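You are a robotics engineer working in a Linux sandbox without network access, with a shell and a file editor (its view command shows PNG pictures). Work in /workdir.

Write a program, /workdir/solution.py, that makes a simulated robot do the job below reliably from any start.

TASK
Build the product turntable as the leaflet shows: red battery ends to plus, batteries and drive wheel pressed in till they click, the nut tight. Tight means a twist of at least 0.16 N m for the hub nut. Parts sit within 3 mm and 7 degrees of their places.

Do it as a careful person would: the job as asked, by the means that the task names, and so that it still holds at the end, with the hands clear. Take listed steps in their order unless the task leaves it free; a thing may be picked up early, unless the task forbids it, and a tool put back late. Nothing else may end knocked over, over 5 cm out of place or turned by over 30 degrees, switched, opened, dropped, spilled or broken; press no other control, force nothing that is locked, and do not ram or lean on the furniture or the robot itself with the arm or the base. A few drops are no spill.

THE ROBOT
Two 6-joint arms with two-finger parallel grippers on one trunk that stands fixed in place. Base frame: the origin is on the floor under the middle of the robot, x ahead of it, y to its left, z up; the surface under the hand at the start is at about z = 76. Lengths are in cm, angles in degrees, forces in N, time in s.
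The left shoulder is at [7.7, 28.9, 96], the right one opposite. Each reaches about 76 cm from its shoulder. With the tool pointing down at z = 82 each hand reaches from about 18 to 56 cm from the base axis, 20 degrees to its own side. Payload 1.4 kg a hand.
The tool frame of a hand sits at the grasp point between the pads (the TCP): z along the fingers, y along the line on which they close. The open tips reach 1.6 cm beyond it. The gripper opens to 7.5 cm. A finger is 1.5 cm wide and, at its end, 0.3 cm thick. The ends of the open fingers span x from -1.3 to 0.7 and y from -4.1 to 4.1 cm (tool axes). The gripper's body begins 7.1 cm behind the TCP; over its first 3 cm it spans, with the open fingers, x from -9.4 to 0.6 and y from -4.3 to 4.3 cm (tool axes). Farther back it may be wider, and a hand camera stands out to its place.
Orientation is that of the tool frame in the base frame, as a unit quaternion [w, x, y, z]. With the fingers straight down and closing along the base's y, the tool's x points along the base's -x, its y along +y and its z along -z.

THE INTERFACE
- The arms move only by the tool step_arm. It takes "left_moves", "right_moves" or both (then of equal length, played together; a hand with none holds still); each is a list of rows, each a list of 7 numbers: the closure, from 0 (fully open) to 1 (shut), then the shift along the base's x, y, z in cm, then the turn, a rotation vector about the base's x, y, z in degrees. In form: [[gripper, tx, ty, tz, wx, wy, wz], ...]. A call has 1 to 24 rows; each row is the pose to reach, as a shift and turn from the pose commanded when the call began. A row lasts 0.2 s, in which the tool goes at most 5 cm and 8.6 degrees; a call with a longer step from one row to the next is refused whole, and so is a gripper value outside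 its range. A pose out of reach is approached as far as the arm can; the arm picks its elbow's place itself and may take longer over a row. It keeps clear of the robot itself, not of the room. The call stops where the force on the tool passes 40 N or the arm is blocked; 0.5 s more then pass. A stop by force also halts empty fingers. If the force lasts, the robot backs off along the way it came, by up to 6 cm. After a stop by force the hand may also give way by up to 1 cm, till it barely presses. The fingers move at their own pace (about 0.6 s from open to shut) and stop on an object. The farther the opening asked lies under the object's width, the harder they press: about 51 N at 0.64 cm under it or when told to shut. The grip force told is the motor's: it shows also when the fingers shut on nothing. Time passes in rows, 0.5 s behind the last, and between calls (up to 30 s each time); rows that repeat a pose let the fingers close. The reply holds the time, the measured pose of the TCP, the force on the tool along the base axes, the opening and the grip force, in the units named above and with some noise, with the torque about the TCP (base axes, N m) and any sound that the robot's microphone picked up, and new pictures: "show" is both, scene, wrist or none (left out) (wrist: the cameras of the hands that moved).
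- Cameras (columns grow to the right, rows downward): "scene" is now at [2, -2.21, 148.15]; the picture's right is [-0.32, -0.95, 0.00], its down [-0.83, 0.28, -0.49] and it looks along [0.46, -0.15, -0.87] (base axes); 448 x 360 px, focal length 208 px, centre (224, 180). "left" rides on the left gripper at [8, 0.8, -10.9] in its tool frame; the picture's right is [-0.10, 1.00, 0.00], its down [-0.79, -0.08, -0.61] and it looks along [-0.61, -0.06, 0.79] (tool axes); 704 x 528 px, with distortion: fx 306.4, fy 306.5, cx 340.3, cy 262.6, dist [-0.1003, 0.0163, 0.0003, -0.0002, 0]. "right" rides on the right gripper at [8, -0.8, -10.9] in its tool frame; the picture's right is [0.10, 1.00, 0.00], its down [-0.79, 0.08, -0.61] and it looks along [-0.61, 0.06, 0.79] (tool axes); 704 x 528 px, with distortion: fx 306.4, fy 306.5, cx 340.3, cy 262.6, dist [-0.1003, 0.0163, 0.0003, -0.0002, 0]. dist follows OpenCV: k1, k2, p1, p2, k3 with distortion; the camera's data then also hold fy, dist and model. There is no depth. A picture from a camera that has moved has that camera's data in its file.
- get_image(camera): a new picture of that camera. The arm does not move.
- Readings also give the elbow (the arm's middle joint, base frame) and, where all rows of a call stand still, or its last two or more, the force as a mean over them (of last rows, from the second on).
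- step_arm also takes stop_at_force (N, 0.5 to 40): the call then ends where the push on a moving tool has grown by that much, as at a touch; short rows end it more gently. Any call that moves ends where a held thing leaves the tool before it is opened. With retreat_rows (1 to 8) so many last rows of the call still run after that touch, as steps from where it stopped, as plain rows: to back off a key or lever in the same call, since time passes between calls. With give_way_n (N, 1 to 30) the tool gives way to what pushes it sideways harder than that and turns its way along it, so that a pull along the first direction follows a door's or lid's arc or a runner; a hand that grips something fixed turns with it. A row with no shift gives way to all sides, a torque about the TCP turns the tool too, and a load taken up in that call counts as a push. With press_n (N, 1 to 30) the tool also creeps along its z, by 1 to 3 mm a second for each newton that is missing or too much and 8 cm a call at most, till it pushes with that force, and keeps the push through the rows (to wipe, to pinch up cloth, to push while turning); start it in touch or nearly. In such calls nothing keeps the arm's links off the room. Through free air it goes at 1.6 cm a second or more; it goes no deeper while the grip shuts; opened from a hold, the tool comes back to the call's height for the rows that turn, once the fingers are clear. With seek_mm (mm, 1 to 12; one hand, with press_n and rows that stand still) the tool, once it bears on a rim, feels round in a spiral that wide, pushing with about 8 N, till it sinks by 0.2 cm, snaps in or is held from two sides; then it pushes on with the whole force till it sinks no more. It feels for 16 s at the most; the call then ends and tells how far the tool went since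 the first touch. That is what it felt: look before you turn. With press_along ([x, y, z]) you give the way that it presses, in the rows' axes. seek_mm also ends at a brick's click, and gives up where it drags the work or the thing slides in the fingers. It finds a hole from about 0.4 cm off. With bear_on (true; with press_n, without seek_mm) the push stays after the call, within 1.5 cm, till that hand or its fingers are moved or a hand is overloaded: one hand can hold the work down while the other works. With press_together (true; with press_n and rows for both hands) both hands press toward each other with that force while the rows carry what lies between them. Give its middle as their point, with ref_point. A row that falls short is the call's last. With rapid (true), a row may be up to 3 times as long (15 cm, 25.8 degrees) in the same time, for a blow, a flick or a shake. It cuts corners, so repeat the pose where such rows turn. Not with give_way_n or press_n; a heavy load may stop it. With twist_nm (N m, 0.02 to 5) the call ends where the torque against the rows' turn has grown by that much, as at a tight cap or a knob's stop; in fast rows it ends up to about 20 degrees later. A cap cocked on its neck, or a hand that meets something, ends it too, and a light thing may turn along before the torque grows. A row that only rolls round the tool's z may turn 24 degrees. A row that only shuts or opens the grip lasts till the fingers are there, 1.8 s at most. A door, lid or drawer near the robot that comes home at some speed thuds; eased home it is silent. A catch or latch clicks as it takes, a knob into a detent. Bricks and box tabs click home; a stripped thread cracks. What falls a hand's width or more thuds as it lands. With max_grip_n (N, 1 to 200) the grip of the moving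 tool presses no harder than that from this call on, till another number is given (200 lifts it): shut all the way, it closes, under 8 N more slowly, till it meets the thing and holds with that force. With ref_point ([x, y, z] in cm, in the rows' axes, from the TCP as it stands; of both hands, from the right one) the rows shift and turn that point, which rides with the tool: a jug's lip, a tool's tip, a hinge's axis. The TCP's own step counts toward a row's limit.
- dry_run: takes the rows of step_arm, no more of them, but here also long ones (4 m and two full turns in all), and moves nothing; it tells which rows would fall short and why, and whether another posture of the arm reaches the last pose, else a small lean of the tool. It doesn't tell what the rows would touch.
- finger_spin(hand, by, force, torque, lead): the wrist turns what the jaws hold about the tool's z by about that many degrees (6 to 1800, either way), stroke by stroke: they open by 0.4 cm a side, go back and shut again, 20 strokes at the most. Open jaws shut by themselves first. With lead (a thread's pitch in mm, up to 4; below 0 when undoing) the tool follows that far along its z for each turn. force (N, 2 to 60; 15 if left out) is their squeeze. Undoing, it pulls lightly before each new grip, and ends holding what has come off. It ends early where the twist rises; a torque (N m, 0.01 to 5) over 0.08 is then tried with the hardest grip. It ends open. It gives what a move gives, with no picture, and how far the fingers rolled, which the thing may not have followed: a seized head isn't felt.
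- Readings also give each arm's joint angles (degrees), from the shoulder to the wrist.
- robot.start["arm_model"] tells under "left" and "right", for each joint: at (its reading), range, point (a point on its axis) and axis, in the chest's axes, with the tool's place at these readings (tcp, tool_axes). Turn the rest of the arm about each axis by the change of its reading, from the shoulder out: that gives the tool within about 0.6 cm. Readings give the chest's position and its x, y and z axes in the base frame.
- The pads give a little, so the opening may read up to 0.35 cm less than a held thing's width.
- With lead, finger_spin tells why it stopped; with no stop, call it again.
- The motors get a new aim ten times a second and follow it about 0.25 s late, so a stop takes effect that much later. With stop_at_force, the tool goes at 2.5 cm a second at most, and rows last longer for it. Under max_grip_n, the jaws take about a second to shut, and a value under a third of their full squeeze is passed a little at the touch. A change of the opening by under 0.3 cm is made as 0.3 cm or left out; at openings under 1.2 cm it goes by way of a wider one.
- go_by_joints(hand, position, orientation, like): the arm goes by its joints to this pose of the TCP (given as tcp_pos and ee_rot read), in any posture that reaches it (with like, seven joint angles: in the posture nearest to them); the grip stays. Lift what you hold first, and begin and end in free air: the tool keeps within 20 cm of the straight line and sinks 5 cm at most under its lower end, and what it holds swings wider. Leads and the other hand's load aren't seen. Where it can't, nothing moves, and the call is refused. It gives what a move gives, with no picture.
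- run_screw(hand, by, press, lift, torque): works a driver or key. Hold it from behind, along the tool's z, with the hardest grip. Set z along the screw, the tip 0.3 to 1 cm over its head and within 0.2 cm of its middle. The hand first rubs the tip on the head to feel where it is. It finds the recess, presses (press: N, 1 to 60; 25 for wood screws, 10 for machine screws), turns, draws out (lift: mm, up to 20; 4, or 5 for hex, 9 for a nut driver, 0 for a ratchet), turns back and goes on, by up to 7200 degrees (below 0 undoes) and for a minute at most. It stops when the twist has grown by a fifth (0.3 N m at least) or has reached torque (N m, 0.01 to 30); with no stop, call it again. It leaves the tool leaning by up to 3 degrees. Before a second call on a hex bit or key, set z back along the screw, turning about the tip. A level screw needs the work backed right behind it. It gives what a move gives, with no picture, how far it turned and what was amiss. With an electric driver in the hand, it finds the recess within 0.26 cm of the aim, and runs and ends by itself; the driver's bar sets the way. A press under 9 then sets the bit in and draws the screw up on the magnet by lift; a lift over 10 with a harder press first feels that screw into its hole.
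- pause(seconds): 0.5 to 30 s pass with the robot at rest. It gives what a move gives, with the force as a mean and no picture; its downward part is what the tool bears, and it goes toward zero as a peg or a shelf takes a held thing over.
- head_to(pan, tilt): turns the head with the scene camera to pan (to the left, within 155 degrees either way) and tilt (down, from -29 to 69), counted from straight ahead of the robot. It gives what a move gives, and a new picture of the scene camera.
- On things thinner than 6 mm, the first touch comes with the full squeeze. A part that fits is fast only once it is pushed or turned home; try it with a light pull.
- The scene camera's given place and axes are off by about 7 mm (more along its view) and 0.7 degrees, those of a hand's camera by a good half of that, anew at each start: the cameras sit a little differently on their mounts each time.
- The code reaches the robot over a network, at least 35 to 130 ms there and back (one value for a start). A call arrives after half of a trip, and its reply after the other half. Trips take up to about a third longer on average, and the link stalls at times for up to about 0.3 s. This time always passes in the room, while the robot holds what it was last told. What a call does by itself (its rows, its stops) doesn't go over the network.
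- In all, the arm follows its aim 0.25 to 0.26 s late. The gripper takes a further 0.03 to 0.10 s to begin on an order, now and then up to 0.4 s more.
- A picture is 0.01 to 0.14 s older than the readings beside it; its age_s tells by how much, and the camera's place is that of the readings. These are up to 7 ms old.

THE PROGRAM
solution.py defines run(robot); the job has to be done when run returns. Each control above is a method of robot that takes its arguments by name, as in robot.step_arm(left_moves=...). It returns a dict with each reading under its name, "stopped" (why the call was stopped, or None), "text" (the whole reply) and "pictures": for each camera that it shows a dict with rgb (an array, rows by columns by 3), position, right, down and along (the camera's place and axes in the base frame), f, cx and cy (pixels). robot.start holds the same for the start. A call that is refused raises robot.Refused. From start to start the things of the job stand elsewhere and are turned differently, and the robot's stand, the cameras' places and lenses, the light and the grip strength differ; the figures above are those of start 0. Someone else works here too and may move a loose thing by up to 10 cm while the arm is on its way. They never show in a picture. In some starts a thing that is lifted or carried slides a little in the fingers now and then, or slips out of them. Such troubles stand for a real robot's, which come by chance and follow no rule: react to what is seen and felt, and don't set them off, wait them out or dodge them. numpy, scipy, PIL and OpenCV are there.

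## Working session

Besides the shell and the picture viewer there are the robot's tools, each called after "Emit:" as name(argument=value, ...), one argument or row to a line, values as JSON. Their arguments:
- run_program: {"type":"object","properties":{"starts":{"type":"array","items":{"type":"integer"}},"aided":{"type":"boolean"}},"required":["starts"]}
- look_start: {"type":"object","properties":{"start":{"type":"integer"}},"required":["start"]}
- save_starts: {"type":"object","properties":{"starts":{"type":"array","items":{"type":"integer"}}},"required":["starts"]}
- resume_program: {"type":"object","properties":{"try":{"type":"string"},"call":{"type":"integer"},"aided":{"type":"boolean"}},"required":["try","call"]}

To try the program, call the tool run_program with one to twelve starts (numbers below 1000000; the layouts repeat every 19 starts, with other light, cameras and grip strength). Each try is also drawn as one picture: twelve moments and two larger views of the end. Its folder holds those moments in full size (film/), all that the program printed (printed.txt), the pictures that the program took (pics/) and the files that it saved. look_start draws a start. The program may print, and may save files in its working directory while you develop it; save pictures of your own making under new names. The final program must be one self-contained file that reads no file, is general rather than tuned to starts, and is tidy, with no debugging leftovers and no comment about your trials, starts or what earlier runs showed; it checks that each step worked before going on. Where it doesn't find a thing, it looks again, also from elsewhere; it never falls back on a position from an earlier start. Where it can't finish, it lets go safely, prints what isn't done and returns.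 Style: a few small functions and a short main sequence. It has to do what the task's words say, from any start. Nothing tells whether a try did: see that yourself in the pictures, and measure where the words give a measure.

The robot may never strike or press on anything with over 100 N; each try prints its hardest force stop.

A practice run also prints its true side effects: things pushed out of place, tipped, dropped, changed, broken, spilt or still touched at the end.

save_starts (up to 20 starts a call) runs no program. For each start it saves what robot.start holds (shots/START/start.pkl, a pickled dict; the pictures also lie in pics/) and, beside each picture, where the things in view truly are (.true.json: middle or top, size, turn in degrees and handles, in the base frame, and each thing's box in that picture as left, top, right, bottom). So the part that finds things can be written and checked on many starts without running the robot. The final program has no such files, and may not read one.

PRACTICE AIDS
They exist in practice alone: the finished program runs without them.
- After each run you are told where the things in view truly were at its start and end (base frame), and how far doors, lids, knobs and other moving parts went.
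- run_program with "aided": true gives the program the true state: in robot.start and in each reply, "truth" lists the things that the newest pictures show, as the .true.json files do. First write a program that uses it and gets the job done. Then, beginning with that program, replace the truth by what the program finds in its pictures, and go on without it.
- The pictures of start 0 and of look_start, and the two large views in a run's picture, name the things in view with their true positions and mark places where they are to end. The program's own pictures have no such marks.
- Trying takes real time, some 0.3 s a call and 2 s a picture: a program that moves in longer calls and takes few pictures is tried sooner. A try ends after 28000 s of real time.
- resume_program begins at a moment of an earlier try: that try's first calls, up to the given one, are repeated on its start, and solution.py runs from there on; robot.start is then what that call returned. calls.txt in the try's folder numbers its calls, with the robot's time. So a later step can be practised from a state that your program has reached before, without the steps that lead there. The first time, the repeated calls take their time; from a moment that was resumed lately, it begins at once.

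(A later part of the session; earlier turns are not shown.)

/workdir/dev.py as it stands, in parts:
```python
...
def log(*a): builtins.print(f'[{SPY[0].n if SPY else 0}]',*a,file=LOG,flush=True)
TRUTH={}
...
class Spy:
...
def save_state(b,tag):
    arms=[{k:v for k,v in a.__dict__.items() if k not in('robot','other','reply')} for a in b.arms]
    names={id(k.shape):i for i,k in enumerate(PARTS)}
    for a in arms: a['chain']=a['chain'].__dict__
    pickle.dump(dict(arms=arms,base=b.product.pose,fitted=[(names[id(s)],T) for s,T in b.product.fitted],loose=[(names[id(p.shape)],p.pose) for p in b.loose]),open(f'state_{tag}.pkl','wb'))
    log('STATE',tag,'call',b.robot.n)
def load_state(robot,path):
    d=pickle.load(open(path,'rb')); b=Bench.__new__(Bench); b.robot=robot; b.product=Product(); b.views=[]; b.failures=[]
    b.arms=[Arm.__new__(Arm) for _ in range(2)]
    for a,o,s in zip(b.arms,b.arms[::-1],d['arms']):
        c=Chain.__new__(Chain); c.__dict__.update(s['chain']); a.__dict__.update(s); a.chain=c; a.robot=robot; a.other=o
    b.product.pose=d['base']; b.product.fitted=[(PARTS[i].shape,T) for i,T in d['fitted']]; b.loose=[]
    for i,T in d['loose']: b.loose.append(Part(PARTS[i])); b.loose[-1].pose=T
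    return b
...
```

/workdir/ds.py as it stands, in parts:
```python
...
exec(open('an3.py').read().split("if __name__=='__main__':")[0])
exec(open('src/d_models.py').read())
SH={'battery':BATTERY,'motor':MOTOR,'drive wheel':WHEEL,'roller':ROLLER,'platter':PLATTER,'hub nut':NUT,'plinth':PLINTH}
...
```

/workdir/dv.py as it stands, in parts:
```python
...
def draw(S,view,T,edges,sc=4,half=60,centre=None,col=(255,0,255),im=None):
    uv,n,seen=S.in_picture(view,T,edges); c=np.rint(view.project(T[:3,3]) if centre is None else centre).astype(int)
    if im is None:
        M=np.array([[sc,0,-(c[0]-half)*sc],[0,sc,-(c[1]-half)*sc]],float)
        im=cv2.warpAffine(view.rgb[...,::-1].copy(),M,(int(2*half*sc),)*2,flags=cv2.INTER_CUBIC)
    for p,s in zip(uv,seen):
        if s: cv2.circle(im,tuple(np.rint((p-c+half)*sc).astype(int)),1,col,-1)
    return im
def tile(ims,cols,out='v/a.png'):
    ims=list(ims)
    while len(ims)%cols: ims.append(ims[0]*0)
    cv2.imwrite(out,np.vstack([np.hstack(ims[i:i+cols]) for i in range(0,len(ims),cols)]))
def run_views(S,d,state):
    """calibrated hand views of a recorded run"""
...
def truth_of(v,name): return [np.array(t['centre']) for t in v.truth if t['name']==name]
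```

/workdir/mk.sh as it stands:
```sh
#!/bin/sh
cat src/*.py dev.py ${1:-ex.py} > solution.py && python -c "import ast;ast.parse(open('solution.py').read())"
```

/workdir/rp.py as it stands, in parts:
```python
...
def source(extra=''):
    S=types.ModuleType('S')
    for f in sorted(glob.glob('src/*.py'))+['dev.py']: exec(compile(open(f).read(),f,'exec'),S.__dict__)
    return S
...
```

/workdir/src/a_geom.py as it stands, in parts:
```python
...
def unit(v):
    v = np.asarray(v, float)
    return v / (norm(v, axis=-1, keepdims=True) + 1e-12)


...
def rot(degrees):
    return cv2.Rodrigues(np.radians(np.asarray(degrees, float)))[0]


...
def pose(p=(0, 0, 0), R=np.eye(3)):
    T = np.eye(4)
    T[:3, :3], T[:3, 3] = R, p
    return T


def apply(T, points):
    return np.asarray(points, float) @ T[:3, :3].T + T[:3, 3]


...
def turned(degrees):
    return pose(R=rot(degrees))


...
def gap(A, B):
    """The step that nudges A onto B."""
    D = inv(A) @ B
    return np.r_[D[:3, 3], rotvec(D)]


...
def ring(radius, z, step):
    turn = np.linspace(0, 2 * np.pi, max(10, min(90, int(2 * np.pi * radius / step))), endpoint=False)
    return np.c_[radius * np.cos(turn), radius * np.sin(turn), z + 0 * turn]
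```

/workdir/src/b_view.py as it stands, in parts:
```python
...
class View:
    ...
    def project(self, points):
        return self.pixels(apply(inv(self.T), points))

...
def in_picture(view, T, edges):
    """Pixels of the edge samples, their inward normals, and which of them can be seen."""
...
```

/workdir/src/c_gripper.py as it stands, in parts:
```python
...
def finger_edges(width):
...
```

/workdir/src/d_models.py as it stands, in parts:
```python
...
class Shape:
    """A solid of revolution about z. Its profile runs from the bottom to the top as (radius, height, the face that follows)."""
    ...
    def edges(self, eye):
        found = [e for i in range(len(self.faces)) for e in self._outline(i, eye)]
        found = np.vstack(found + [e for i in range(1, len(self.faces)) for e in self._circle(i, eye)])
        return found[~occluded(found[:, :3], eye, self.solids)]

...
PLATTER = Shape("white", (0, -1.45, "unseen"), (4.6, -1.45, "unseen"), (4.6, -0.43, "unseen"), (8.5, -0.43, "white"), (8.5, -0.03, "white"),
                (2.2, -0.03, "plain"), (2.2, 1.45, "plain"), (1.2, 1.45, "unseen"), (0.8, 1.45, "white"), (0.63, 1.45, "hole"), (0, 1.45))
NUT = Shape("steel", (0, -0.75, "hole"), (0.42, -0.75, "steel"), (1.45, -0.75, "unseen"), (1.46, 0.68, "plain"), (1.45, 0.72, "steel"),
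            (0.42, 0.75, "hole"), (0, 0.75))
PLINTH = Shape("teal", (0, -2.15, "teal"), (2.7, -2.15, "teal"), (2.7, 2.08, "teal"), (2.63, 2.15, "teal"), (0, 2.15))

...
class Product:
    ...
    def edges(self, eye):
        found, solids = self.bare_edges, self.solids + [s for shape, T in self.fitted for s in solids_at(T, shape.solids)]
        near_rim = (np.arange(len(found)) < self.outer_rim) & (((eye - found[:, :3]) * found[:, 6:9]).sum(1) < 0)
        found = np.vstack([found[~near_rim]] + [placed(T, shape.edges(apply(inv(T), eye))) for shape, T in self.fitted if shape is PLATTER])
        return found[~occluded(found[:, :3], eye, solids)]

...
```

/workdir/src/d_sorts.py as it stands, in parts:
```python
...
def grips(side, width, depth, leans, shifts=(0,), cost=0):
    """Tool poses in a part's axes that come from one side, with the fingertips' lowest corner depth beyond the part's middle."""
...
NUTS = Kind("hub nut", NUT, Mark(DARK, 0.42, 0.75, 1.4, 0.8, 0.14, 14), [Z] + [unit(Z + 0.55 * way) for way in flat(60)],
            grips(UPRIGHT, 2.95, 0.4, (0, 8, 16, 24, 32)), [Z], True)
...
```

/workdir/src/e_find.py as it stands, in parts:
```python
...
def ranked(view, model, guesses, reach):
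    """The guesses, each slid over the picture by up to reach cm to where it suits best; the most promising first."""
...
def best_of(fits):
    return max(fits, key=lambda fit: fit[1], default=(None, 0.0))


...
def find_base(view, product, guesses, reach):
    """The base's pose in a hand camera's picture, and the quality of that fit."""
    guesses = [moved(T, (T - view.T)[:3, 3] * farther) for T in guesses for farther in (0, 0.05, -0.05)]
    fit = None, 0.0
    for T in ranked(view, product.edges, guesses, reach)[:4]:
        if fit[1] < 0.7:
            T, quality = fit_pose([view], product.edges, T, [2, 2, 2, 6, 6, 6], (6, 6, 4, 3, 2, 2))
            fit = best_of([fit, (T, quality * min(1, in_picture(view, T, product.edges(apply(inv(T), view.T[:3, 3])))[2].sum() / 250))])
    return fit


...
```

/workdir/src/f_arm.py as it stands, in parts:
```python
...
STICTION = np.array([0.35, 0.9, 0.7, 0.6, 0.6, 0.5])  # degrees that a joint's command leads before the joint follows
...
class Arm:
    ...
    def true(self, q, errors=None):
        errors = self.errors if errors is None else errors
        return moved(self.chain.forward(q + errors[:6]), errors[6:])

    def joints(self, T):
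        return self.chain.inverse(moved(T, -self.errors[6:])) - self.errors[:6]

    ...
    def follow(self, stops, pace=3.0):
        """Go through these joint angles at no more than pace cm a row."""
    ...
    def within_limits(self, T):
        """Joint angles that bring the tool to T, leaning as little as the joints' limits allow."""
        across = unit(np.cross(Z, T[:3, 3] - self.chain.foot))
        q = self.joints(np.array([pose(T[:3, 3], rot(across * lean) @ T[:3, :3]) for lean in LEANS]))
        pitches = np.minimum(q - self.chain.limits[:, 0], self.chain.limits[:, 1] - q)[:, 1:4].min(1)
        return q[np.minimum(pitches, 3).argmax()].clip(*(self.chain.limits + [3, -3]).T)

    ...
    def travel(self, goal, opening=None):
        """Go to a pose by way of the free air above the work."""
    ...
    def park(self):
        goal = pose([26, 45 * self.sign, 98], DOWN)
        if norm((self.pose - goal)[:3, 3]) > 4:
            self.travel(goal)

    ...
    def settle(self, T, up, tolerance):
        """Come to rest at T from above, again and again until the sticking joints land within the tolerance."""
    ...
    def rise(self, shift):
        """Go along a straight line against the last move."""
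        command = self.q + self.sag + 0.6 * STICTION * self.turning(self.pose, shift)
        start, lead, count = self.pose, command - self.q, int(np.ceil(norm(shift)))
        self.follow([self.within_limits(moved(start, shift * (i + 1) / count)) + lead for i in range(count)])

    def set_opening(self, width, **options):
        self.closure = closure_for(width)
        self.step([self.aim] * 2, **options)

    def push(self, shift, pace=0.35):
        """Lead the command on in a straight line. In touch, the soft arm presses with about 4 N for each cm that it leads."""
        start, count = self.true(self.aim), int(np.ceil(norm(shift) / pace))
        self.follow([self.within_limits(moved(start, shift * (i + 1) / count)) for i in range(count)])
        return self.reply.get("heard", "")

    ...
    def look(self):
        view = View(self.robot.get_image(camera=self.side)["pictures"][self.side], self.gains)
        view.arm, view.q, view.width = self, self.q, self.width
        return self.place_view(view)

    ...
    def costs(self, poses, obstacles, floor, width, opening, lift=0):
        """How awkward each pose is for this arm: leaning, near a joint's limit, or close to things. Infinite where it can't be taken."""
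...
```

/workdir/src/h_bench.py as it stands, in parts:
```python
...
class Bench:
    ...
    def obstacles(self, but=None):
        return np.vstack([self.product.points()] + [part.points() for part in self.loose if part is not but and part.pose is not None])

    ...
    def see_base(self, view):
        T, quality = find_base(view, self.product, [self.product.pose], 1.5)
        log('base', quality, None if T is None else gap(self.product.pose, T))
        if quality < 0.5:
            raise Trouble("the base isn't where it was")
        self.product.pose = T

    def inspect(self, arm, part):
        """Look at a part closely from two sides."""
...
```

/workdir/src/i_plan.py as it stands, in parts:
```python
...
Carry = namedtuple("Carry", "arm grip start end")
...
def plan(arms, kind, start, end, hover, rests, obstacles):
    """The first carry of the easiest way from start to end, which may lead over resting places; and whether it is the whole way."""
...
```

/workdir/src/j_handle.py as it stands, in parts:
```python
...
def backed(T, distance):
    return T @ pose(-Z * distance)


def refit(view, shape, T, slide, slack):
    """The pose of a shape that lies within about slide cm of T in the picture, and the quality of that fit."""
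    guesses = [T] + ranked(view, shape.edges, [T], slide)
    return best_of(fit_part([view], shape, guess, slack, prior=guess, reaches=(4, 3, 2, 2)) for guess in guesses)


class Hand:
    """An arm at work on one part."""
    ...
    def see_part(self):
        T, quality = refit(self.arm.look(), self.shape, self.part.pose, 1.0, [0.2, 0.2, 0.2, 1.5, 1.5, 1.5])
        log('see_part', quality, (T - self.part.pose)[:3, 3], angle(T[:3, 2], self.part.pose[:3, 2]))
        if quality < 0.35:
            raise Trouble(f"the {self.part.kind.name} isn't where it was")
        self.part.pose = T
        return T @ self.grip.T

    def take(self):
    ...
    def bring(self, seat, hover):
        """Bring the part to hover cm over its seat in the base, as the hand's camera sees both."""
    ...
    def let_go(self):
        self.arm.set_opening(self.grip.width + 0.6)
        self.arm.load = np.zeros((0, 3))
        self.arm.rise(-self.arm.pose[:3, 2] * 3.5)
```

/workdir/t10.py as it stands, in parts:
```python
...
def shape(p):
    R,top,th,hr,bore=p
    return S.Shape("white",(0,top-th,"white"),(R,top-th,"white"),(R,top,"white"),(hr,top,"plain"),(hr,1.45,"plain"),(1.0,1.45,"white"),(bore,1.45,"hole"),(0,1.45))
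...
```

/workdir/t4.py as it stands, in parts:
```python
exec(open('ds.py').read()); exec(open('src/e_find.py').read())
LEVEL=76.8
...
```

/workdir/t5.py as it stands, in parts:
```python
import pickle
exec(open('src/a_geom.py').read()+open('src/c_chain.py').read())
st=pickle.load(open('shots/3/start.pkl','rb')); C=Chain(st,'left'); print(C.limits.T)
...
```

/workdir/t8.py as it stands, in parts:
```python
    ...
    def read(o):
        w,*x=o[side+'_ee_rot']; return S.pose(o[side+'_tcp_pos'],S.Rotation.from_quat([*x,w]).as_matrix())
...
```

```bash
cd /workdir && python - <<'E'
s=open('src/a_geom.py').read()
s=s.replace("min(90, int(","min(160, int(")
open('src/a_geom.py','w').write(s)
s=open('src/e_find.py').read()
s=s.replace("""            fit = best_of([fit, (T, quality * min(1, in_picture(view, T, product.edges(apply(inv(T), view.T[:3, 3])))[2].sum() / 250))])
""","""            shown = in_picture(view, T, product.edges(apply(inv(T), view.T[:3, 3])))[2].mean()
            fit = best_of([fit, (T, quality * min(1, shown / 0.45))])
""")
open('src/e_find.py','w').write(s)
s=open('src/d_models.py').read()
a=s.index('NUT = Shape'); b=s.index('PLINTH = Shape')
s=s[:a]+'''NUT = Shape("steel", (0, -0.75, "hole"), (0.43, -0.75, "steel"), (1.43, -0.75, "unseen"), (1.44, 0.62, "plain"), (1.42, 0.66, "steel"),
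            (0.43, 0.75, "bore"), (0, 0.75))
'''.replace('"bore"','"hole"')+s[b:]
open('src/d_models.py','w').write(s)
s=open('src/j_handle.py').read()
s=s.replace("[0.2, 0.2, 0.2, 1.5, 1.5, 1.5])","np.r_[0.2 - 0.18 * abs(self.part.pose[2, :3]), 1.5, 1.5, 1.5])")
s=s.replace("    guesses = [T] + ranked(view, shape.edges, [T], slide)\n","    guesses = [T] + ranked(view, shape.edges, [T], slide)\n")
open('src/j_handle.py','w').write(s)
E
cat > ex.py <<'E'
def tr(): return [(t['name'][:4],t['centre'],t['yaw'],t['tilt']) for n in('turntable base','platter','hub nut') for t in TRUTH.get(n,[])]
def window(arm,b,T,hold,span):
    poses=np.array([T@turned(Z*-a) for a in range(0,360,10)])
    c=arm.costs(poses@inv(hold),np.zeros((0,3)),0,3,4,2.5); log(c)
    w=np.array([np.roll(c,-i)[:span//10+1].max() for i in range(36)])
    return poses[w.argmin()]
def stroke(arm,P,degrees,sink):
    T0=arm.true(arm.aim-arm.sag); n=int(np.ceil(abs(degrees)/7.5))
    qs=np.array([arm.joints(P@pose(-Z*sink*i/n,rot(Z*-degrees*i/n))@inv(P)@T0) for i in range(n+1)])
    lead=0.6*STICTION*np.sign(np.gradient(qs,axis=0))
    arm.follow(list((qs+lead+arm.sag)[1:]))
def run(robot):
    b=load_state(Spy(robot),'/workdir/runs/018_start0/state_8.pkl')
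    b.product.fitted[-1]=(PLATTER,pose(Z*4.9))
    kind,seat,hover=NUTS,pose(Z*7.05),2.3
    part=[p for p in b.loose if p.kind is kind][0]
    carry,whole=plan(b.arms,kind,part.pose,b.product.pose@seat,hover,lambda:[],b.obstacles(part))
    b.inspect(carry.arm,part)
    carry,whole=plan([carry.arm],kind,part.pose,b.product.pose@seat,hover,lambda:[],b.obstacles(part))
    h=Hand(b,part,carry); h.take(); arm=h.arm
    s=inv(b.product.pose)@window(arm,b,carry.end,h.hold,90)
    h.bring(s,hover)
    log(tr(),arm.q); save_state(b,'hover'); pickle.dump((h.hold,s,kind.grips.index(carry.grip) if 0 else [g is carry.grip for g in kind.grips].index(True)),open('hold.pkl','wb'))
    down=-b.product.pose[:3,2]
    while arm.lead(down)<1.0:
        heard=arm.push(down*.4); feel(arm,b,h,'push'); log(tr())
    arm.look(); save_state(b,'on')
    for i in range(3):
        stroke(arm,b.product.pose,30,.02); feel(arm,b,h,'turned'); log(tr())
    arm.look(); save_state(b,'turned')
    arm.push(-down*.8); feel(arm,b,h,'pull'); log(tr())
    arm.push(-down*.6); feel(arm,b,h,'pull'); log(tr())
    arm.push(-down*.6); feel(arm,b,h,'pull'); log(tr())
    arm.look()
E
./mk.sh
```

```text
(no output)
```

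Emit:
resume_program(
  try="018_start0",
  call=328,
  aided=true,
)

```text
start 0: the program crashed; ended at 567 s after 29 calls; force stops 0; side effects: turn nut is still touched; picture: runs/020_start0/film.png
truly, at the start (base frame, cm): turntable base middle [41.5, -11.7, 80.7], turned -91.0 degrees; roller middle [29.9, 8.8, 77.8], turned -118.0 degrees; roller middle [36.4, 0.4, 78.4], turned -101.0 degrees; roller middle [43.0, 1.8, 78.5], turned 127.0 degrees; motor middle [44.8, 13.9, 78.4], turned -25.0 degrees; platter middle [37.9, -41.4, 78.2], turned 21.0 degrees; plinth middle [54.5, -5.6, 78.9], turned 80.0 degrees; battery middle [55.4, -23.7, 77.5], turned 148.0 degrees; battery middle [55.0, -13.6, 77.5], turned 97.0 degrees; drive wheel middle [40.2, 10.5, 77.3], turned 69.0 degrees; hub nut middle [51.3, 13.8, 77.5], turned -80.0 degrees; ribbed parts board middle [42.6, 3.3, 77.2], turned -91.0 degrees; birch work board middle [43.4, -14.0, 76.4], turned -91.0 degrees; table tripod middle [60.1, -67.8, 94.2], turned -90.0 degrees; mobile phone middle [55.3, -75.5, 108.4], turned -112.0 degrees; demonstration ear block middle [56.5, 38.4, 78.1], turned -90.0 degrees
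truly, at the end (base frame, cm): turntable base middle [40.9, -11.6, 80.7], turned -91.0 degrees; motor middle [40.8, -17.5, 79.2], turned -74.0 degrees; platter middle [40.9, -11.6, 81.7], turned 46.0 degrees; plinth middle [54.5, -5.6, 78.9], turned 80.0 degrees; hub nut middle [40.8, -11.6, 85.3], turned -114.0 degrees; birch work board middle [43.4, -14.0, 76.4], turned -91.0 degrees; ribbed parts board middle [42.6, 3.3, 77.2], turned -91.0 degrees; turntable leaflet middle [75.0, -2.2, 89.3], turned -96.0 degrees; table tripod middle [60.1, -67.8, 94.2], turned -90.0 degrees; mobile phone middle [55.3, -75.5, 108.4], turned -112.0 degrees
Traceback (most recent call last):
  File "solution.py", line 1200, in run
    heard=arm.push(down*.4); feel(arm,b,h,'push'); log(tr())
                             ^^^^
NameError: name 'feel' is not defined
```

```bash
cd /workdir && cut -c1-220 runs/020_start0/log.txt
```

```text
[0] plan hub nut to 1 arm left grip 6 0.18819089900037556 1.2060230266421397 total 7.394213925642515
[3] inspect hub nut 0.12633961729939128 [(array([50.59, 15.4 , 77.89]), array([0.01, 0.01, 1.  ]), 0.85)]
[5] inspect hub nut 0.12380193803636895 [(array([50.69, 15.45, 77.78]), array([-0.02,  0.  ,  1.  ]), 0.64), (array([50.21, 14.26, 77.97]), array([0.17, 0.36, 0.92]), np.float64(0.26))]
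[5] fused [50.6  15.41 77.88] [0.01 0.   1.  ] 0.7470122111469399
[5] plan hub nut to 1 arm left grip 6 0.2648409722214082 1.2060230266421397 total 7.470863998863548
[8] see_part 0.8287756208412852 [ 0.11 -0.12 -0.  ] 0.27140120123088657
[12] see_part 0.8614847581397316 [ 0.15  0.23 -0.08] 1.3482964311567647
[14] see_part 0.7325022443451139 [-0.    0.11 -0.03] 1.0899510382983966
[14] at part [-0.1  -0.04 -0.02 -0.71 -1.93 -0.52]
[15] width 2.89 2.95 50.7
[17] hold 0.6744641202351533 [ 0.07  0.01  0.11 -0.06  0.02  0.01] [-0.06  0.01  1.25]
[17] [0.5   inf  inf  inf  inf  inf  inf  inf  inf  inf  inf  inf  inf 0.46  inf  inf  inf  inf  inf  inf  inf  inf  inf  inf  inf  inf  inf  inf  inf  inf  inf  inf  inf  inf  inf  inf]
[19] hold 0.6787165750353084 [-0.   -0.    0.01  0.   -0.23  0.  ] [-0.06  0.    1.25]
[19] base 0.9697031144506615 [ 0.04  0.    0.05 -0.48 -0.08 -0.  ]
[19] miss [-0.13 -0.43  1.88] [-0.16 -0.   -0.  ]
[22] hold 0.6769718749898938 [-0.    0.   -0.01 -0.01  0.3  -0.  ] [-0.06  0.    1.26]
[22] base 0.9710861744526091 [ 0.13 -0.04  0.09  0.16 -0.02  0.07]
[22] miss [-0.12  0.08 -0.2 ] [ 0.26 -0.18 -0.  ]
[28] hold 0.6921936777777464 [ 0.   -0.   -0.   -0.01  0.09  0.  ] [-0.06  0.    1.26]
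[28] base 0.9654617661060968 [-0.   -0.   -0.03  0.11  0.11 -0.  ]
[28] miss [-0.07  0.07  0.06] [ 0.01  0.2  -0.  ]
[28] [('turn', [40.9, -11.6, 80.7], -91.0, 0), ('plat', [40.9, -11.6, 81.7], 46.0, 0), ('hub ', [40.8, -11.6, 85.6], -114.0, 1)] [  60.36   58.39   45.06   68.47  104.96 -107.59]
[28] STATE hover call 28
```

```bash
cd /workdir && ls runs | tail -3 && ls runs/020_start0 && tail -3 runs/020_start0/calls.txt && cat >> dev.py <<'E'
def feel(arm,b,h,what):
    log(what,(inv(b.product.pose)@arm.pose@h.hold)[:3,3],arm.reply[arm.side+'_ft_force'],arm.reply[arm.side+'_moment'],arm.width,'lead',round(arm.lead(-Z),2))
def tr(*names): return [(t['name'][:4],t['centre'],t['yaw'],t['tilt']) for n in names or ('turntable base','platter','hub nut') for t in TRUTH.get(n,[])]
E
```

```text
018_start0
019_start0
020_start0
calls.pkl
calls.txt
film
film.png
hold.pkl
log.txt
pics
printed.txt
solution.py
state_hover.pkl
355 565.4 s step_arm
356 565.5 s get_image
357 566.8 s step_arm
```

```bash
cd /workdir && cat > ex.py <<'E'
def stroke(arm,P,degrees,sink):
    T0=arm.true(arm.aim-arm.sag); n=int(np.ceil(abs(degrees)/7.5))
    qs=np.array([arm.within_limits(P@pose(-Z*sink*i/n,rot(Z*-degrees*i/n))@inv(P)@T0) for i in range(n+1)])
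    lead=0.6*STICTION*np.sign(np.gradient(qs,axis=0))
    arm.follow(list((qs+lead+arm.sag)[1:]))
def run(robot):
    b=load_state(Spy(robot),'/workdir/runs/020_start0/state_hover.pkl')
    hold,s,gi=pickle.load(open('/workdir/runs/020_start0/hold.pkl','rb'))
    part=[p for p in b.loose if p.kind is NUTS][0]; arm=b.arms[0]
    h=Hand(b,part,Carry(arm,NUTS.grips[gi],part.pose,None)); h.hold=hold
    down=-b.product.pose[:3,2]
    while arm.lead(down)<1.1:
        heard=arm.push(down*.4); feel(arm,b,h,'push'); log(tr())
    arm.push(-down*(arm.lead(down)-.2),1); feel(arm,b,h,'eased'); log(tr())
    arm.look(); h.let_go(); arm.look(); log('free',tr())
    arm.park(); log('free',tr()); save_state(b,'rest')
    arm=b.arms[1]; part.pose=b.product.pose@pose(Z*8.5)
    grip=NUTS.grips[4]
    poses=np.array([part.pose@turned(Z*-a) for a in range(0,360,10)])
    c=arm.costs(poses@grip.T,np.zeros((0,3)),0,3,4,2.5); log(c)
    w=np.array([np.roll(c,-i)[:13].max() for i in range(36)])
    h=Hand(b,part,Carry(arm,grip,poses[w.argmin()],None))
    arm.travel(backed(part.pose@grip.T,4),3.9); v=arm.look(); b.see_base(v)
    T,q=refit(v,NUT,part.pose,1.0,[.2,.2,.02,1.5,1.5,1.5]); log('nut',q,(inv(b.product.pose)@T)[:3,3])
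    part.pose=pose(apply(b.product.pose,Z*8.5),part.pose[:3,:3]); goal=part.pose@grip.T
    arm.settle(goal,Z,.08); log('at',gap(goal,arm.pose)); arm.look(); save_state(b,'regrip'); pickle.dump(part.pose,open('nut.pkl','wb'))
    arm.set_opening(0,max_grip_n=20); h.hold=inv(grip.T); feel(arm,b,h,'shut'); log(tr())
    arm.push(down*.4); feel(arm,b,h,'push'); log(tr())
    for i in range(4):
        stroke(arm,b.product.pose,30,.02); feel(arm,b,h,'turned'); log(tr())
    arm.look(); save_state(b,'turned')
    for d in (.8,.5,.5): arm.push(-down*d); feel(arm,b,h,'pull'); log(tr())
    arm.look()
E
./mk.sh
```

```text
(no output)
```

Emit:
resume_program(
  try="020_start0",
  call=356,
  aided=true,
)

```text
start 0: the program ran to its end; ended at 601 s after 27 calls; force stops 0; side effects: turn nut is still touched; picture: runs/021_start0/film.png
truly, at the start (base frame, cm): turntable base middle [41.5, -11.7, 80.7], turned -91.0 degrees; roller middle [29.9, 8.8, 77.8], turned -118.0 degrees; roller middle [36.4, 0.4, 78.4], turned -101.0 degrees; roller middle [43.0, 1.8, 78.5], turned 127.0 degrees; motor middle [44.8, 13.9, 78.4], turned -25.0 degrees; platter middle [37.9, -41.4, 78.2], turned 21.0 degrees; plinth middle [54.5, -5.6, 78.9], turned 80.0 degrees; battery middle [55.4, -23.7, 77.5], turned 148.0 degrees; battery middle [55.0, -13.6, 77.5], turned 97.0 degrees; drive wheel middle [40.2, 10.5, 77.3], turned 69.0 degrees; hub nut middle [51.3, 13.8, 77.5], turned -80.0 degrees; ribbed parts board middle [42.6, 3.3, 77.2], turned -91.0 degrees; birch work board middle [43.4, -14.0, 76.4], turned -91.0 degrees; table tripod middle [60.1, -67.8, 94.2], turned -90.0 degrees; mobile phone middle [55.3, -75.5, 108.4], turned -112.0 degrees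; demonstration ear block middle [56.5, 38.4, 78.1], turned -90.0 degrees
truly, at the end (base frame, cm): turntable base middle [40.9, -11.6, 80.7], turned -91.0 degrees; platter middle [40.9, -11.6, 81.7], turned 46.0 degrees; plinth middle [54.5, -5.6, 78.9], turned 80.0 degrees; hub nut middle [40.9, -11.6, 84.8], turned 124.0 degrees; birch work board middle [43.4, -14.0, 76.4], turned -91.0 degrees; ribbed parts board middle [42.6, 3.3, 77.2], turned -91.0 degrees; turntable leaflet middle [75.0, -2.2, 89.3], turned -96.0 degrees; demonstration ear block middle [56.5, 38.4, 78.1], turned -90.0 degrees
```

```bash
cd /workdir && cut -c1-260 runs/021_start0/log.txt
```

```text
[1] push [0.02 0.13 9.13] [1.0, 0.7, 1.6] [0.05, 0.1, -0.03] 2.89 lead 0.76
[1] [('turn', [40.9, -11.6, 80.7], -91.0, 0), ('plat', [40.9, -11.6, 81.7], 46.0, 0), ('hub ', [40.8, -11.7, 85.4], -114.0, 1)]
[2] push [-0.06  0.13  8.55] [-1.1, 2.0, 2.7] [-0.48, 0.03, -0.1] 2.89 lead 0.58
[2] [('turn', [40.9, -11.6, 80.8], -91.0, 0), ('plat', [40.9, -11.6, 81.7], 46.0, 0), ('hub ', [40.9, -11.6, 84.8], -113.0, 0)]
[3] push [-0.06  0.13  8.54] [-0.3, 0.5, 4.1] [-0.38, 0.1, -0.09] 2.89 lead 0.96
[3] [('turn', [40.9, -11.6, 80.7], -91.0, 0), ('plat', [40.9, -11.6, 81.7], 46.0, 0), ('hub ', [40.9, -11.6, 84.8], -113.0, 0)]
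[4] push [-0.05  0.14  8.54] [1.0, -2.8, 6.4] [-0.4, 0.11, -0.1] 2.89 lead 1.36
[4] [('turn', [40.9, -11.6, 80.7], -91.0, 0), ('plat', [40.9, -11.6, 81.7], 46.0, 0), ('hub ', [40.9, -11.6, 84.8], -113.0, 0)]
[5] eased [-0.08  0.15  8.58] [-3.2, 7.0, -0.9] [-0.38, -0.2, 0.02] 2.89 lead 0.24
[5] [('turn', [40.9, -11.6, 80.8], -91.0, 0), ('plat', [40.9, -11.6, 81.7], 46.0, 0), ('hub ', [40.9, -11.6, 84.8], -113.0, 0)]
[9] free [('turn', [40.9, -11.6, 80.7], -91.0, 0), ('plat', [40.9, -11.6, 81.7], 46.0, 0), ('hub ', [40.9, -11.6, 84.8], -113.0, 0)]
[11] free [('turn', [40.9, -11.6, 80.7], -91.0, 0), ('plat', [40.9, -11.6, 81.7], 46.0, 0), ('hub ', [40.9, -11.6, 84.8], -113.0, 0)]
[11] STATE rest call 11
[11] [0.67  inf  inf  inf  inf  inf  inf  inf  inf  inf  inf  inf  inf 0.2  0.   0.   0.   0.   0.   0.   0.   0.   0.   0.   0.   0.   0.   0.   0.   0.   0.   0.   0.   0.   0.   0.  ]
[13] base 0.6875685607073202 [-0.3  -0.01 -0.15  0.1   0.82 -0.1 ]
[13] nut 0.7269237539367001 [0.21 0.12 8.6 ]
[15] at [-0.02 -0.04 -0.03  0.39 -0.37 -0.35]
[16] STATE regrip call 16
[17] shut [-0.04 -0.03  8.27] [-1.6, -1.9, 1.5] [0.07, 0.1, 0.04] 2.89 lead 0.26
[17] [('turn', [40.9, -11.6, 80.7], -91.0, 0), ('plat', [40.9, -11.6, 81.7], 46.0, 0), ('hub ', [40.9, -11.6, 84.8], -113.0, 0)]
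[18] push [-0.05 -0.03  8.25] [0.6, -0.6, 3.4] [0.03, 0.14, 0.04] 2.89 lead 0.64
[18] [('turn', [40.9, -11.6, 80.7], -91.0, 0), ('plat', [40.9, -11.6, 81.7], 46.0, 0), ('hub ', [40.9, -11.6, 84.8], -113.0, 0)]
[19] turned [0.04 0.09 8.26] [-4.1, -3.0, 1.2] [0.11, -0.03, 0.04] 2.87 lead 0.87
[19] [('turn', [40.9, -11.6, 80.7], -91.0, 0), ('plat', [40.9, -11.6, 81.7], 46.0, 0), ('hub ', [40.9, -11.6, 84.8], -143.0, 0)]
[20] turned [0.04 0.19 8.23] [-2.3, -1.3, 4.5] [-0.1, -0.09, 0.11] 2.87 lead 1.05
[20] [('turn', [40.9, -11.6, 80.7], -91.0, 0), ('plat', [40.9, -11.6, 81.7], 46.0, 0), ('hub ', [40.9, -11.6, 84.8], -174.0, 0)]
[21] turned [0.07 0.3  8.25] [-3.9, -1.4, 2.8] [-0.21, -0.03, 0.08] 2.87 lead 1.33
[21] [('turn', [40.9, -11.6, 80.7], -91.0, 0), ('plat', [40.9, -11.6, 81.7], 46.0, 0), ('hub ', [40.9, -11.6, 84.8], 156.0, 0)]
[22] turned [0.18 0.38 8.25] [3.9, 2.3, 6.7] [-0.07, 0.0, 0.08] 2.87 lead 1.17
[22] [('turn', [40.9, -11.6, 80.7], -91.0, 0), ('plat', [40.9, -11.6, 81.7], 46.0, 0), ('hub ', [40.9, -11.6, 84.8], 124.0, 0)]
[23] STATE turned call 23
[24] pull [0.2  0.37 8.29] [2.8, 3.1, 2.2] [-0.19, -0.04, 0.04] 2.87 lead 0.41
[24] [('turn', [40.9, -11.6, 80.7], -91.0, 0), ('plat', [40.9, -11.6, 81.7], 46.0, 0), ('hub ', [40.9, -11.6, 84.8], 124.0, 0)]
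[25] pull [0.19 0.36 8.29] [3.2, 1.4, 2.1] [-0.21, 0.01, 0.02] 2.87 lead -0.09
[25] [('turn', [40.9, -11.6, 80.7], -91.0, 0), ('plat', [40.9, -11.6, 81.7], 46.0, 0), ('hub ', [40.9, -11.6, 84.8], 124.0, 0)]
[26] pull [0.22 0.29 8.3 ] [-2.4, -0.8, -3.2] [-0.13, -0.04, 0.06] 2.87 lead -0.58
[26] [('turn', [40.9, -11.6, 80.7], -91.0, 0), ('plat', [40.9, -11.6, 81.7], 46.0, 0), ('hub ', [40.9, -11.6, 84.8], 124.0, 0)]
```

```bash
cd /workdir && cat > t12.py <<'E'
from dv import *
S=source(); ims=[]
for d,st,ids in(('runs/019_start0','runs/018_start0/state_8.pkl',(12,18)),('runs/020_start0','runs/018_start0/state_8.pkl',(14,28)),('runs/021_start0','runs/020_start0/state_hover.pkl',(6,9,13,16))):
  b,views=run_views(S,d,st)
  for v in views:
    t=truth_of(v,'hub nut')[0]
    print(d[5:8],v.i,v.arm.side,'tool',v.tool[:3,3],'nut',t,'diff',t-v.tool[:3,3])
    if v.i in ids: ims.append(draw(S,v,v.tool,S.finger_edges(v.width),4,55,v.project(S.apply(v.tool,S.Z*1.4))))
tile(ims,4)
print(b.product.pose[:3,3])
E
python t12.py
```

```text
019 3 left tool [51.3  14.32 85.08] nut [51.3 13.8 77.5] diff [ 0.   -0.52 -7.58]
019 5 left tool [52.02 14.57 85.  ] nut [51.3 13.8 77.5] diff [-0.72 -0.77 -7.5 ]
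019 7 left tool [50.94 16.89 84.5 ] nut [51.3 13.8 77.5] diff [ 0.36 -3.09 -7.  ]
019 10 left tool [50.91 16.22 81.67] nut [51.3 13.8 77.5] diff [ 0.39 -2.42 -4.17]
019 12 left tool [50.62 15.5  78.35] nut [51.3 13.8 77.5] diff [ 0.68 -1.7  -0.85]
019 15 left tool [50.64 15.45 81.62] nut [51.3 13.7 80.6] diff [ 0.66 -1.75 -1.02]
019 18 left tool [ 40.5  -10.5   89.48] nut [ 40.7 -11.4  88. ] diff [ 0.2  -0.9  -1.48]
020 3 left tool [51.23 14.31 85.  ] nut [51.3 13.8 77.5] diff [ 0.07 -0.51 -7.5 ]
020 5 left tool [51.96 14.56 84.81] nut [51.3 13.8 77.5] diff [-0.66 -0.76 -7.31]
020 8 left tool [49.8  13.95 84.79] nut [51.3 13.8 77.5] diff [ 1.5  -0.15 -7.29]
020 12 left tool [50.14 14.57 81.95] nut [51.3 13.8 77.5] diff [ 1.16 -0.77 -4.45]
020 14 left tool [50.63 15.38 79.11] nut [51.3 13.8 77.5] diff [ 0.67 -1.58 -1.61]
020 17 left tool [50.43 15.34 82.18] nut [51.1 14.  80.5] diff [ 0.67 -1.34 -1.68]
020 19 left tool [ 40.47 -10.54  89.26] nut [ 40.3 -11.5  87.5] diff [-0.17 -0.96 -1.76]
020 22 left tool [ 40.89 -10.65  87.27] nut [ 40.8 -11.5  85.4] diff [-0.09 -0.85 -1.87]
020 28 left tool [ 40.87 -10.72  87.5 ] nut [ 40.8 -11.6  85.6] diff [-0.07 -0.88 -1.9 ]
021 6 left tool [ 40.93 -10.7   86.67] nut [ 40.9 -11.6  84.8] diff [-0.03 -0.9  -1.87]
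021 9 left tool [ 40.08 -11.16  89.99] nut [ 40.9 -11.6  84.8] diff [ 0.82 -0.44 -5.19]
021 13 right tool [ 40.85 -11.1   91.16] nut [ 40.9 -11.6  84.8] diff [ 0.05 -0.5  -6.36]
021 16 right tool [ 41.05 -10.49  86.45] nut [ 40.9 -11.6  84.8] diff [-0.15 -1.11 -1.65]
021 23 right tool [ 41.42 -10.75  86.17] nut [ 40.9 -11.6  84.8] diff [-0.52 -0.85 -1.37]
021 27 right tool [ 41.33 -10.79  86.21] nut [ 40.9 -11.6  84.8] diff [-0.43 -0.81 -1.41]
[ 41.01 -10.59  76.87]
```

View /workdir/v/a.png

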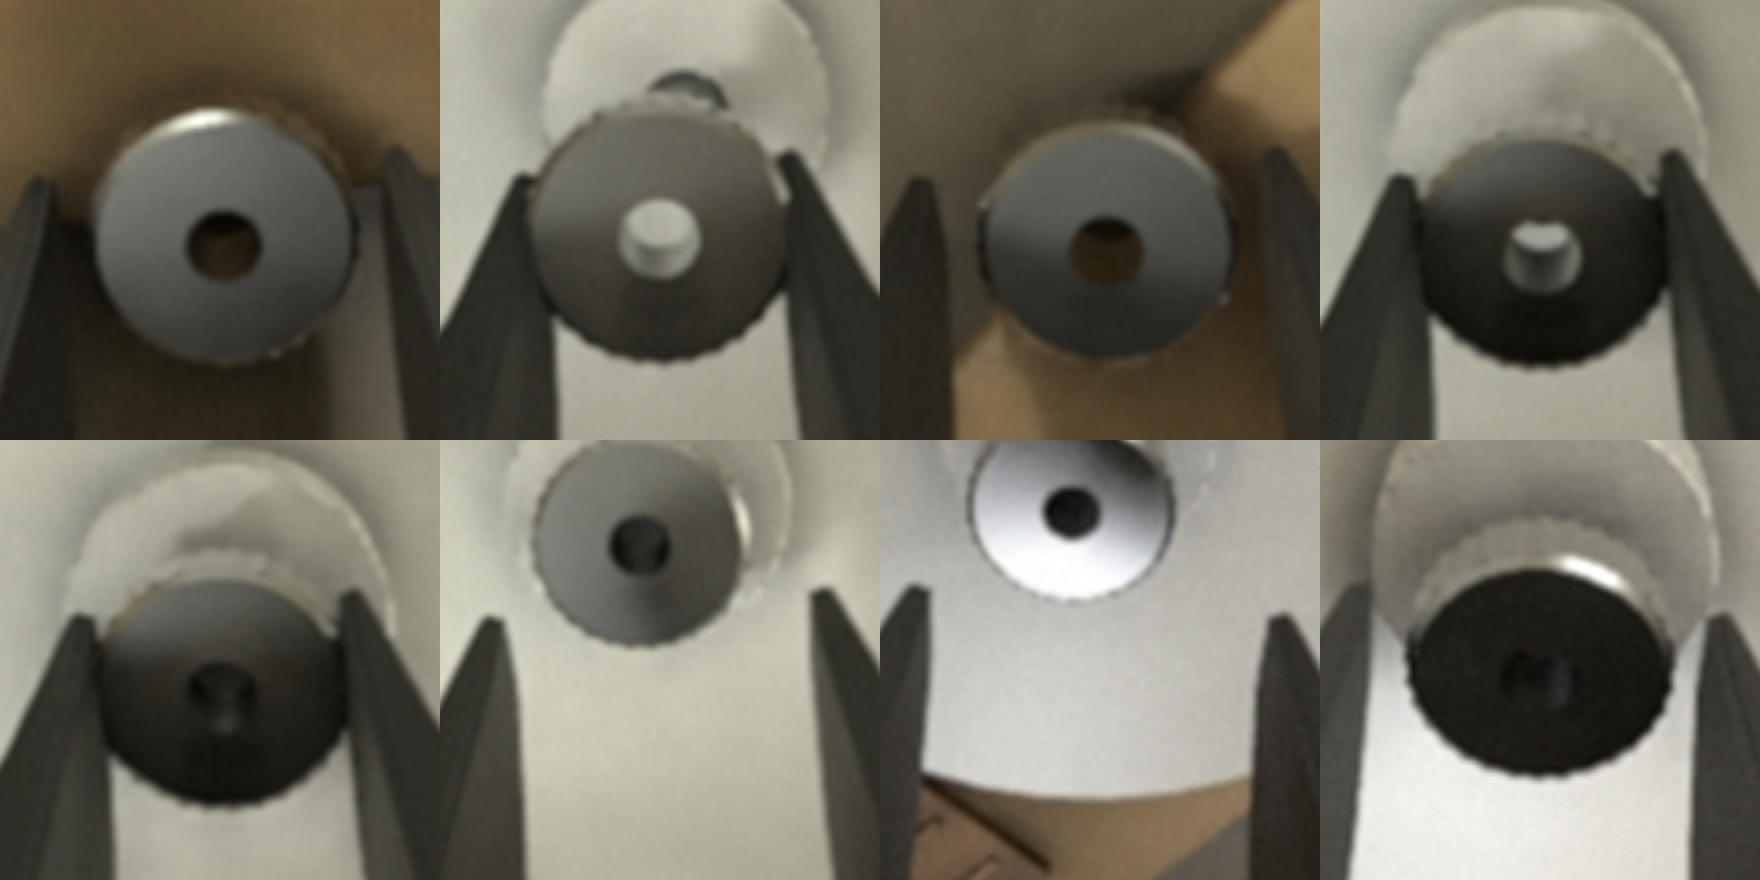

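```bash
cd /workdir && cat > t14.py <<'E'
from dv import *
S=source(); norm=np.linalg.norm
def tri(ss,w):
    W=[np.eye(3)-(1-w)*np.outer(r,r) for r in (S.unit((T-v.T)[:3,3]) for v,T in ss)]
    return np.linalg.solve(sum(W),sum(a@T[:3,3] for a,(v,T) in zip(W,ss)))
for d,ids in(('runs/019_start0',(7,10,12)),('runs/020_start0',(8,12,14))):
    b,views=run_views(S,d,'runs/018_start0/state_8.pkl'); ss=[]
    for v in views:
        if v.i in ids:
            T,q=S.refit(v,S.NUT,S.pose([50.65,15.4,77.4]),1.0,[.3,.3,.3,1,1,1]); ss.append((v,T)); print(v.i,round(q,2),T[:3,3])
    print('tri',tri(ss,1e-6),tri(ss[::2],1e-6),tri(ss,.01))
E
python t14.py; grep -n "see_part\|plan" runs/017_start0/log.txt | cut -c1-110 | head -50
```

```text
7 0.89 [50.74 15.49 77.17]
10 0.86 [50.63 15.18 77.18]
12 0.77 [50.58 15.22 76.91]
tri [50.68 15.8  75.28] [50.71 15.97 74.9 ] [50.66 15.43 76.58]
8 0.82 [50.68 15.26 77.66]
12 0.85 [50.82 15.48 77.64]
14 0.78 [50.63 15.37 77.03]
tri [50.52 15.23 76.46] [50.44 15.15 76.24] [50.66 15.33 77.13]
4:[27] plan battery to 1 arm right grip 2 1.0378260234536953 3.829419189816753 total 10.867245213270449
8:[32] plan battery to 1 arm right grip 2 1.1391881922143274 3.829419189816753 total 10.968607382031081
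9:[34] see_part 0.951528778646012 [-0.08 -0.06 -0.11] 0.8711881337987887
10:[37] see_part 0.9571961321498976 [ 0.07 -0.11 -0.02] 0.21342933326430513
11:[39] see_part 0.7832974997146428 [ 0.12 -0.04 -0.07] 0.3815505716081474
33:[61] plan battery to 1 arm right grip 12 0.7431467149681037 3.5482962021463385 total 10.291442917114441
37:[65] plan battery to 1 arm right grip 12 0.4981108891445745 3.5482962021463385 total 10.046407091290913
38:[67] see_part 0.881361700537218 [-0.13 -0.2  -0.07] 1.248565616190184
39:[70] see_part 0.876210599640586 [-0.1   0.21 -0.09] 1.6688519136122169
40:[72] see_part 0.7579213710196322 [ 0.03 -0.01 -0.  ] 0.8016446255672348
65:[95] plan motor to 1 arm right grip 0 1.40542922364847 5.725983964834165 total 13.131413188482636
69:[99] plan motor to 1 arm right grip 0 1.541569056083745 5.725983964834165 total 13.267553020917909
70:[101] see_part 0.6580990469139388 [0.08 0.12 0.25] 1.0779100509920383
71:[104] see_part 0.5760478678277757 [-0.34 -0.01 -0.12] 1.190975138374695
72:[106] see_part 0.6453920256763906 [ 0.03  0.13 -0.04] 0.6260278498421673
98:[133] plan drive wheel to 1 arm right grip 5 0.42327594161562765 0.11402881089588363 total 6.53730475251151
102:[137] plan drive wheel to 1 arm right grip 5 0.3496815187268543 0.11402881089588363 total 6.46371032962273
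103:[140] see_part 0.9337934137328465 [-0.11 -0.21 -0.17] 1.076055776339796
104:[145] see_part 0.9865154457470977 [-0.19  0.19 -0.12] 0.35646206116292767
105:[147] see_part 0.8700798133055657 [0.04 0.04 0.05] 0.3804850876821962
132:[174] plan roller to 1 arm right grip 0 0.0014254475283495753 7.218886621804061 total 13.220312069332412
136:[178] plan roller to 1 arm right grip 0 0.0006535239877739236 7.218886621804061 total 13.219540145791836
137:[180] see_part 0.9761882300625258 [ 0.15 -0.31 -0.01] 0.6826644438541742
138:[183] see_part 0.9809505425422944 [-0.08  0.14 -0.11] 0.3528306525159189
139:[185] see_part 0.7807983926767106 [-0.02  0.07 -0.06] 0.2971329953499071
163:[207] plan roller to 1 arm left grip 0 0.011614337655542262 7.2215602133197105 total 13.233174550975253
167:[212] plan roller to 1 arm left grip 0 0.07216965448631658 7.2215602133197105 total 13.293729867806027
168:[215] see_part 0.9511016798536659 [-0.23 -0.06 -0.05] 0.4798340436084033
169:[217] see_part 0.9299706463874653 [-0.05  0.01 -0.1 ] 0.14288715477453728
170:[219] see_part 0.594907824726905 [-0.03 -0.05 -0.04] 0.08994845806098396
194:[249] plan roller to 1 arm right grip 0 0.0002948823758517504 7.20467005743436 total 13.20496493981021
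198:[256] plan roller to 1 arm right grip 0 0.002715469434855728 7.20467005743436 total 13.207385526869215
199:[258] see_part 0.9697343241248954 [ 0.19 -0.29 -0.06] 0.7220294610900878
200:[260] see_part 0.9475306768048225 [-0.14  0.14 -0.13] 0.4821509650192628
201:[262] see_part 0.5128546290970544 [ 0.05  0.06 -0.01] 0.2681828489095112
225:[284] plan platter to 1 arm right grip 4 0.0007964287950979836 0.0015792549053988002 total 6.0023756837004
229:[289] plan platter to 1 arm right grip 4 0.0005657202767538778 0.0015792549053988002 total 6.0021449751821
230:[291] see_part 0.9406203052213165 [-0.01 -0.15 -0.2 ] 0.6965533235741369
231:[295] see_part 0.9459390626091795 [ 0.09  0.17 -0.01] 0.09489016233033122
232:[297] see_part 0.8784260101810696 [ 0.07  0.   -0.01] 0.371096035972529
```

```bash
cd /workdir
cat > ex.py <<'E'
def stroke(arm,P,degrees,sink):
    T0=arm.true(arm.aim-arm.sag); n=int(np.ceil(abs(degrees)/7.5))
    qs=np.array([arm.within_limits(P@pose(-Z*sink*i/n,rot(Z*-degrees*i/n))@inv(P)@T0) for i in range(n+1)])
    arm.follow(list((qs+arm.sag)[1:]))
def run(robot):
    b=load_state(Spy(robot),'/workdir/runs/021_start0/state_regrip.pkl')
    N=pickle.load(open('/workdir/runs/021_start0/nut.pkl','rb'))
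    part=[p for p in b.loose if p.kind is NUTS][0]; arm=b.arms[1]; grip=NUTS.grips[4]
    h=Hand(b,part,Carry(arm,grip,N,None)); h.hold=inv(grip.T)
    down=-b.product.pose[:3,2]; R=N[:3,:3]; z=8.2
    for k in range(14):
        v=arm.look(); b.see_base(v)
        goal=pose(apply(b.product.pose,Z*z),R)@grip.T
        arm.settle(goal,Z,.2)
        arm.set_opening(0,max_grip_n=20); feel(arm,b,h,f'{k} shut')
        P=pose((arm.pose@h.hold)[:3,3],b.product.pose[:3,:3])
        arm.push(down*.4)
        for i in range(4):
            stroke(arm,P,45,.02); feel(arm,b,h,f'   turned {tr("turntable base","hub nut")} lag {gap(arm.pose,arm.true(arm.aim-arm.sag))[5]:.1f}')
        z=min(z,TRUTH['hub nut'][0]['centre'][2]-76.8+.2)
        arm.set_opening(4.6)
        save_state(b,f's{k}')
        if TRUTH['turntable base'][0]['yaw']!=-91: break
        arm.push(-down*.9); stroke(arm,P,-180,0)
    arm.rise(Z*4); arm.look()
E
./mk.sh
```

```text
(no output)
```

Emit:
resume_program(
  try="021_start0",
  call=372,
  aided=true,
)

```text
start 0: the program crashed; ended at 685 s after 53 calls; force stops 1, the hardest at 41 N; side effects: turn nut is still touched; picture: runs/022_start0/film.png
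truly, at the start (base frame, cm): turntable base middle [41.5, -11.7, 80.7], turned -91.0 degrees; roller middle [29.9, 8.8, 77.8], turned -118.0 degrees; roller middle [36.4, 0.4, 78.4], turned -101.0 degrees; roller middle [43.0, 1.8, 78.5], turned 127.0 degrees; motor middle [44.8, 13.9, 78.4], turned -25.0 degrees; platter middle [37.9, -41.4, 78.2], turned 21.0 degrees; plinth middle [54.5, -5.6, 78.9], turned 80.0 degrees; battery middle [55.4, -23.7, 77.5], turned 148.0 degrees; battery middle [55.0, -13.6, 77.5], turned 97.0 degrees; drive wheel middle [40.2, 10.5, 77.3], turned 69.0 degrees; hub nut middle [51.3, 13.8, 77.5], turned -80.0 degrees; ribbed parts board middle [42.6, 3.3, 77.2], turned -91.0 degrees; birch work board middle [43.4, -14.0, 76.4], turned -91.0 degrees; table tripod middle [60.1, -67.8, 94.2], turned -90.0 degrees; mobile phone middle [55.3, -75.5, 108.4], turned -112.0 degrees; demonstration ear block middle [56.5, 38.4, 78.1], turned -90.0 degrees
truly, at the end (base frame, cm): turntable base middle [40.9, -11.6, 80.7], turned -91.0 degrees; platter middle [40.9, -11.6, 81.7], turned 47.0 degrees; plinth middle [54.5, -5.6, 78.9], turned 80.0 degrees; hub nut middle [40.9, -11.6, 84.6], turned 111.0 degrees; birch work board middle [43.4, -14.0, 76.4], turned -91.0 degrees; ribbed parts board middle [42.6, 3.3, 77.2], turned -91.0 degrees; demonstration ear block middle [56.5, 38.4, 78.1], turned -90.0 degrees; turntable leaflet middle [75.0, -2.2, 89.3], turned -96.0 degrees
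Traceback (most recent call last):
  File "solution.py", line 1191, in run
    arm.settle(goal,Z,.2)
    ~~~~~~~~~~^^^^^^^^^^^
  File "solution.py", line 773, in settle
    self.follow([q + self.sag for q in (above - 4 * lead, above - 4 * lead, above - lead, (above + goal) / 2 + lead, goal + lead)])
    ~~~~~~~~~~~^^^^^^^^^^^^^^^^^^^^^^^^^^^^^^^^^^^^^^^^^^^^^^^^^^^^^^^^^^^^^^^^^^^^^^^^^^^^^^^^^^^^^^^^^^^^^^^^^^^^^^^^^^^^^^^^^^^^
  File "solution.py", line 738, in follow
    self.step(path[first:first + 24])
    ~~~~~~~~~^^^^^^^^^^^^^^^^^^^^^^^^
  File "solution.py", line 722, in step
    raise Trouble(f"the {self.side} arm was stopped: {self.reply['stopped'] or 'out of reach'}")
<run_path>.Trouble: the right arm was stopped: stopped in row 5 (right hand): the force on the tool passed its limit at 41 N (the readings are from after the stop); the commanded pose is now the measured one
```

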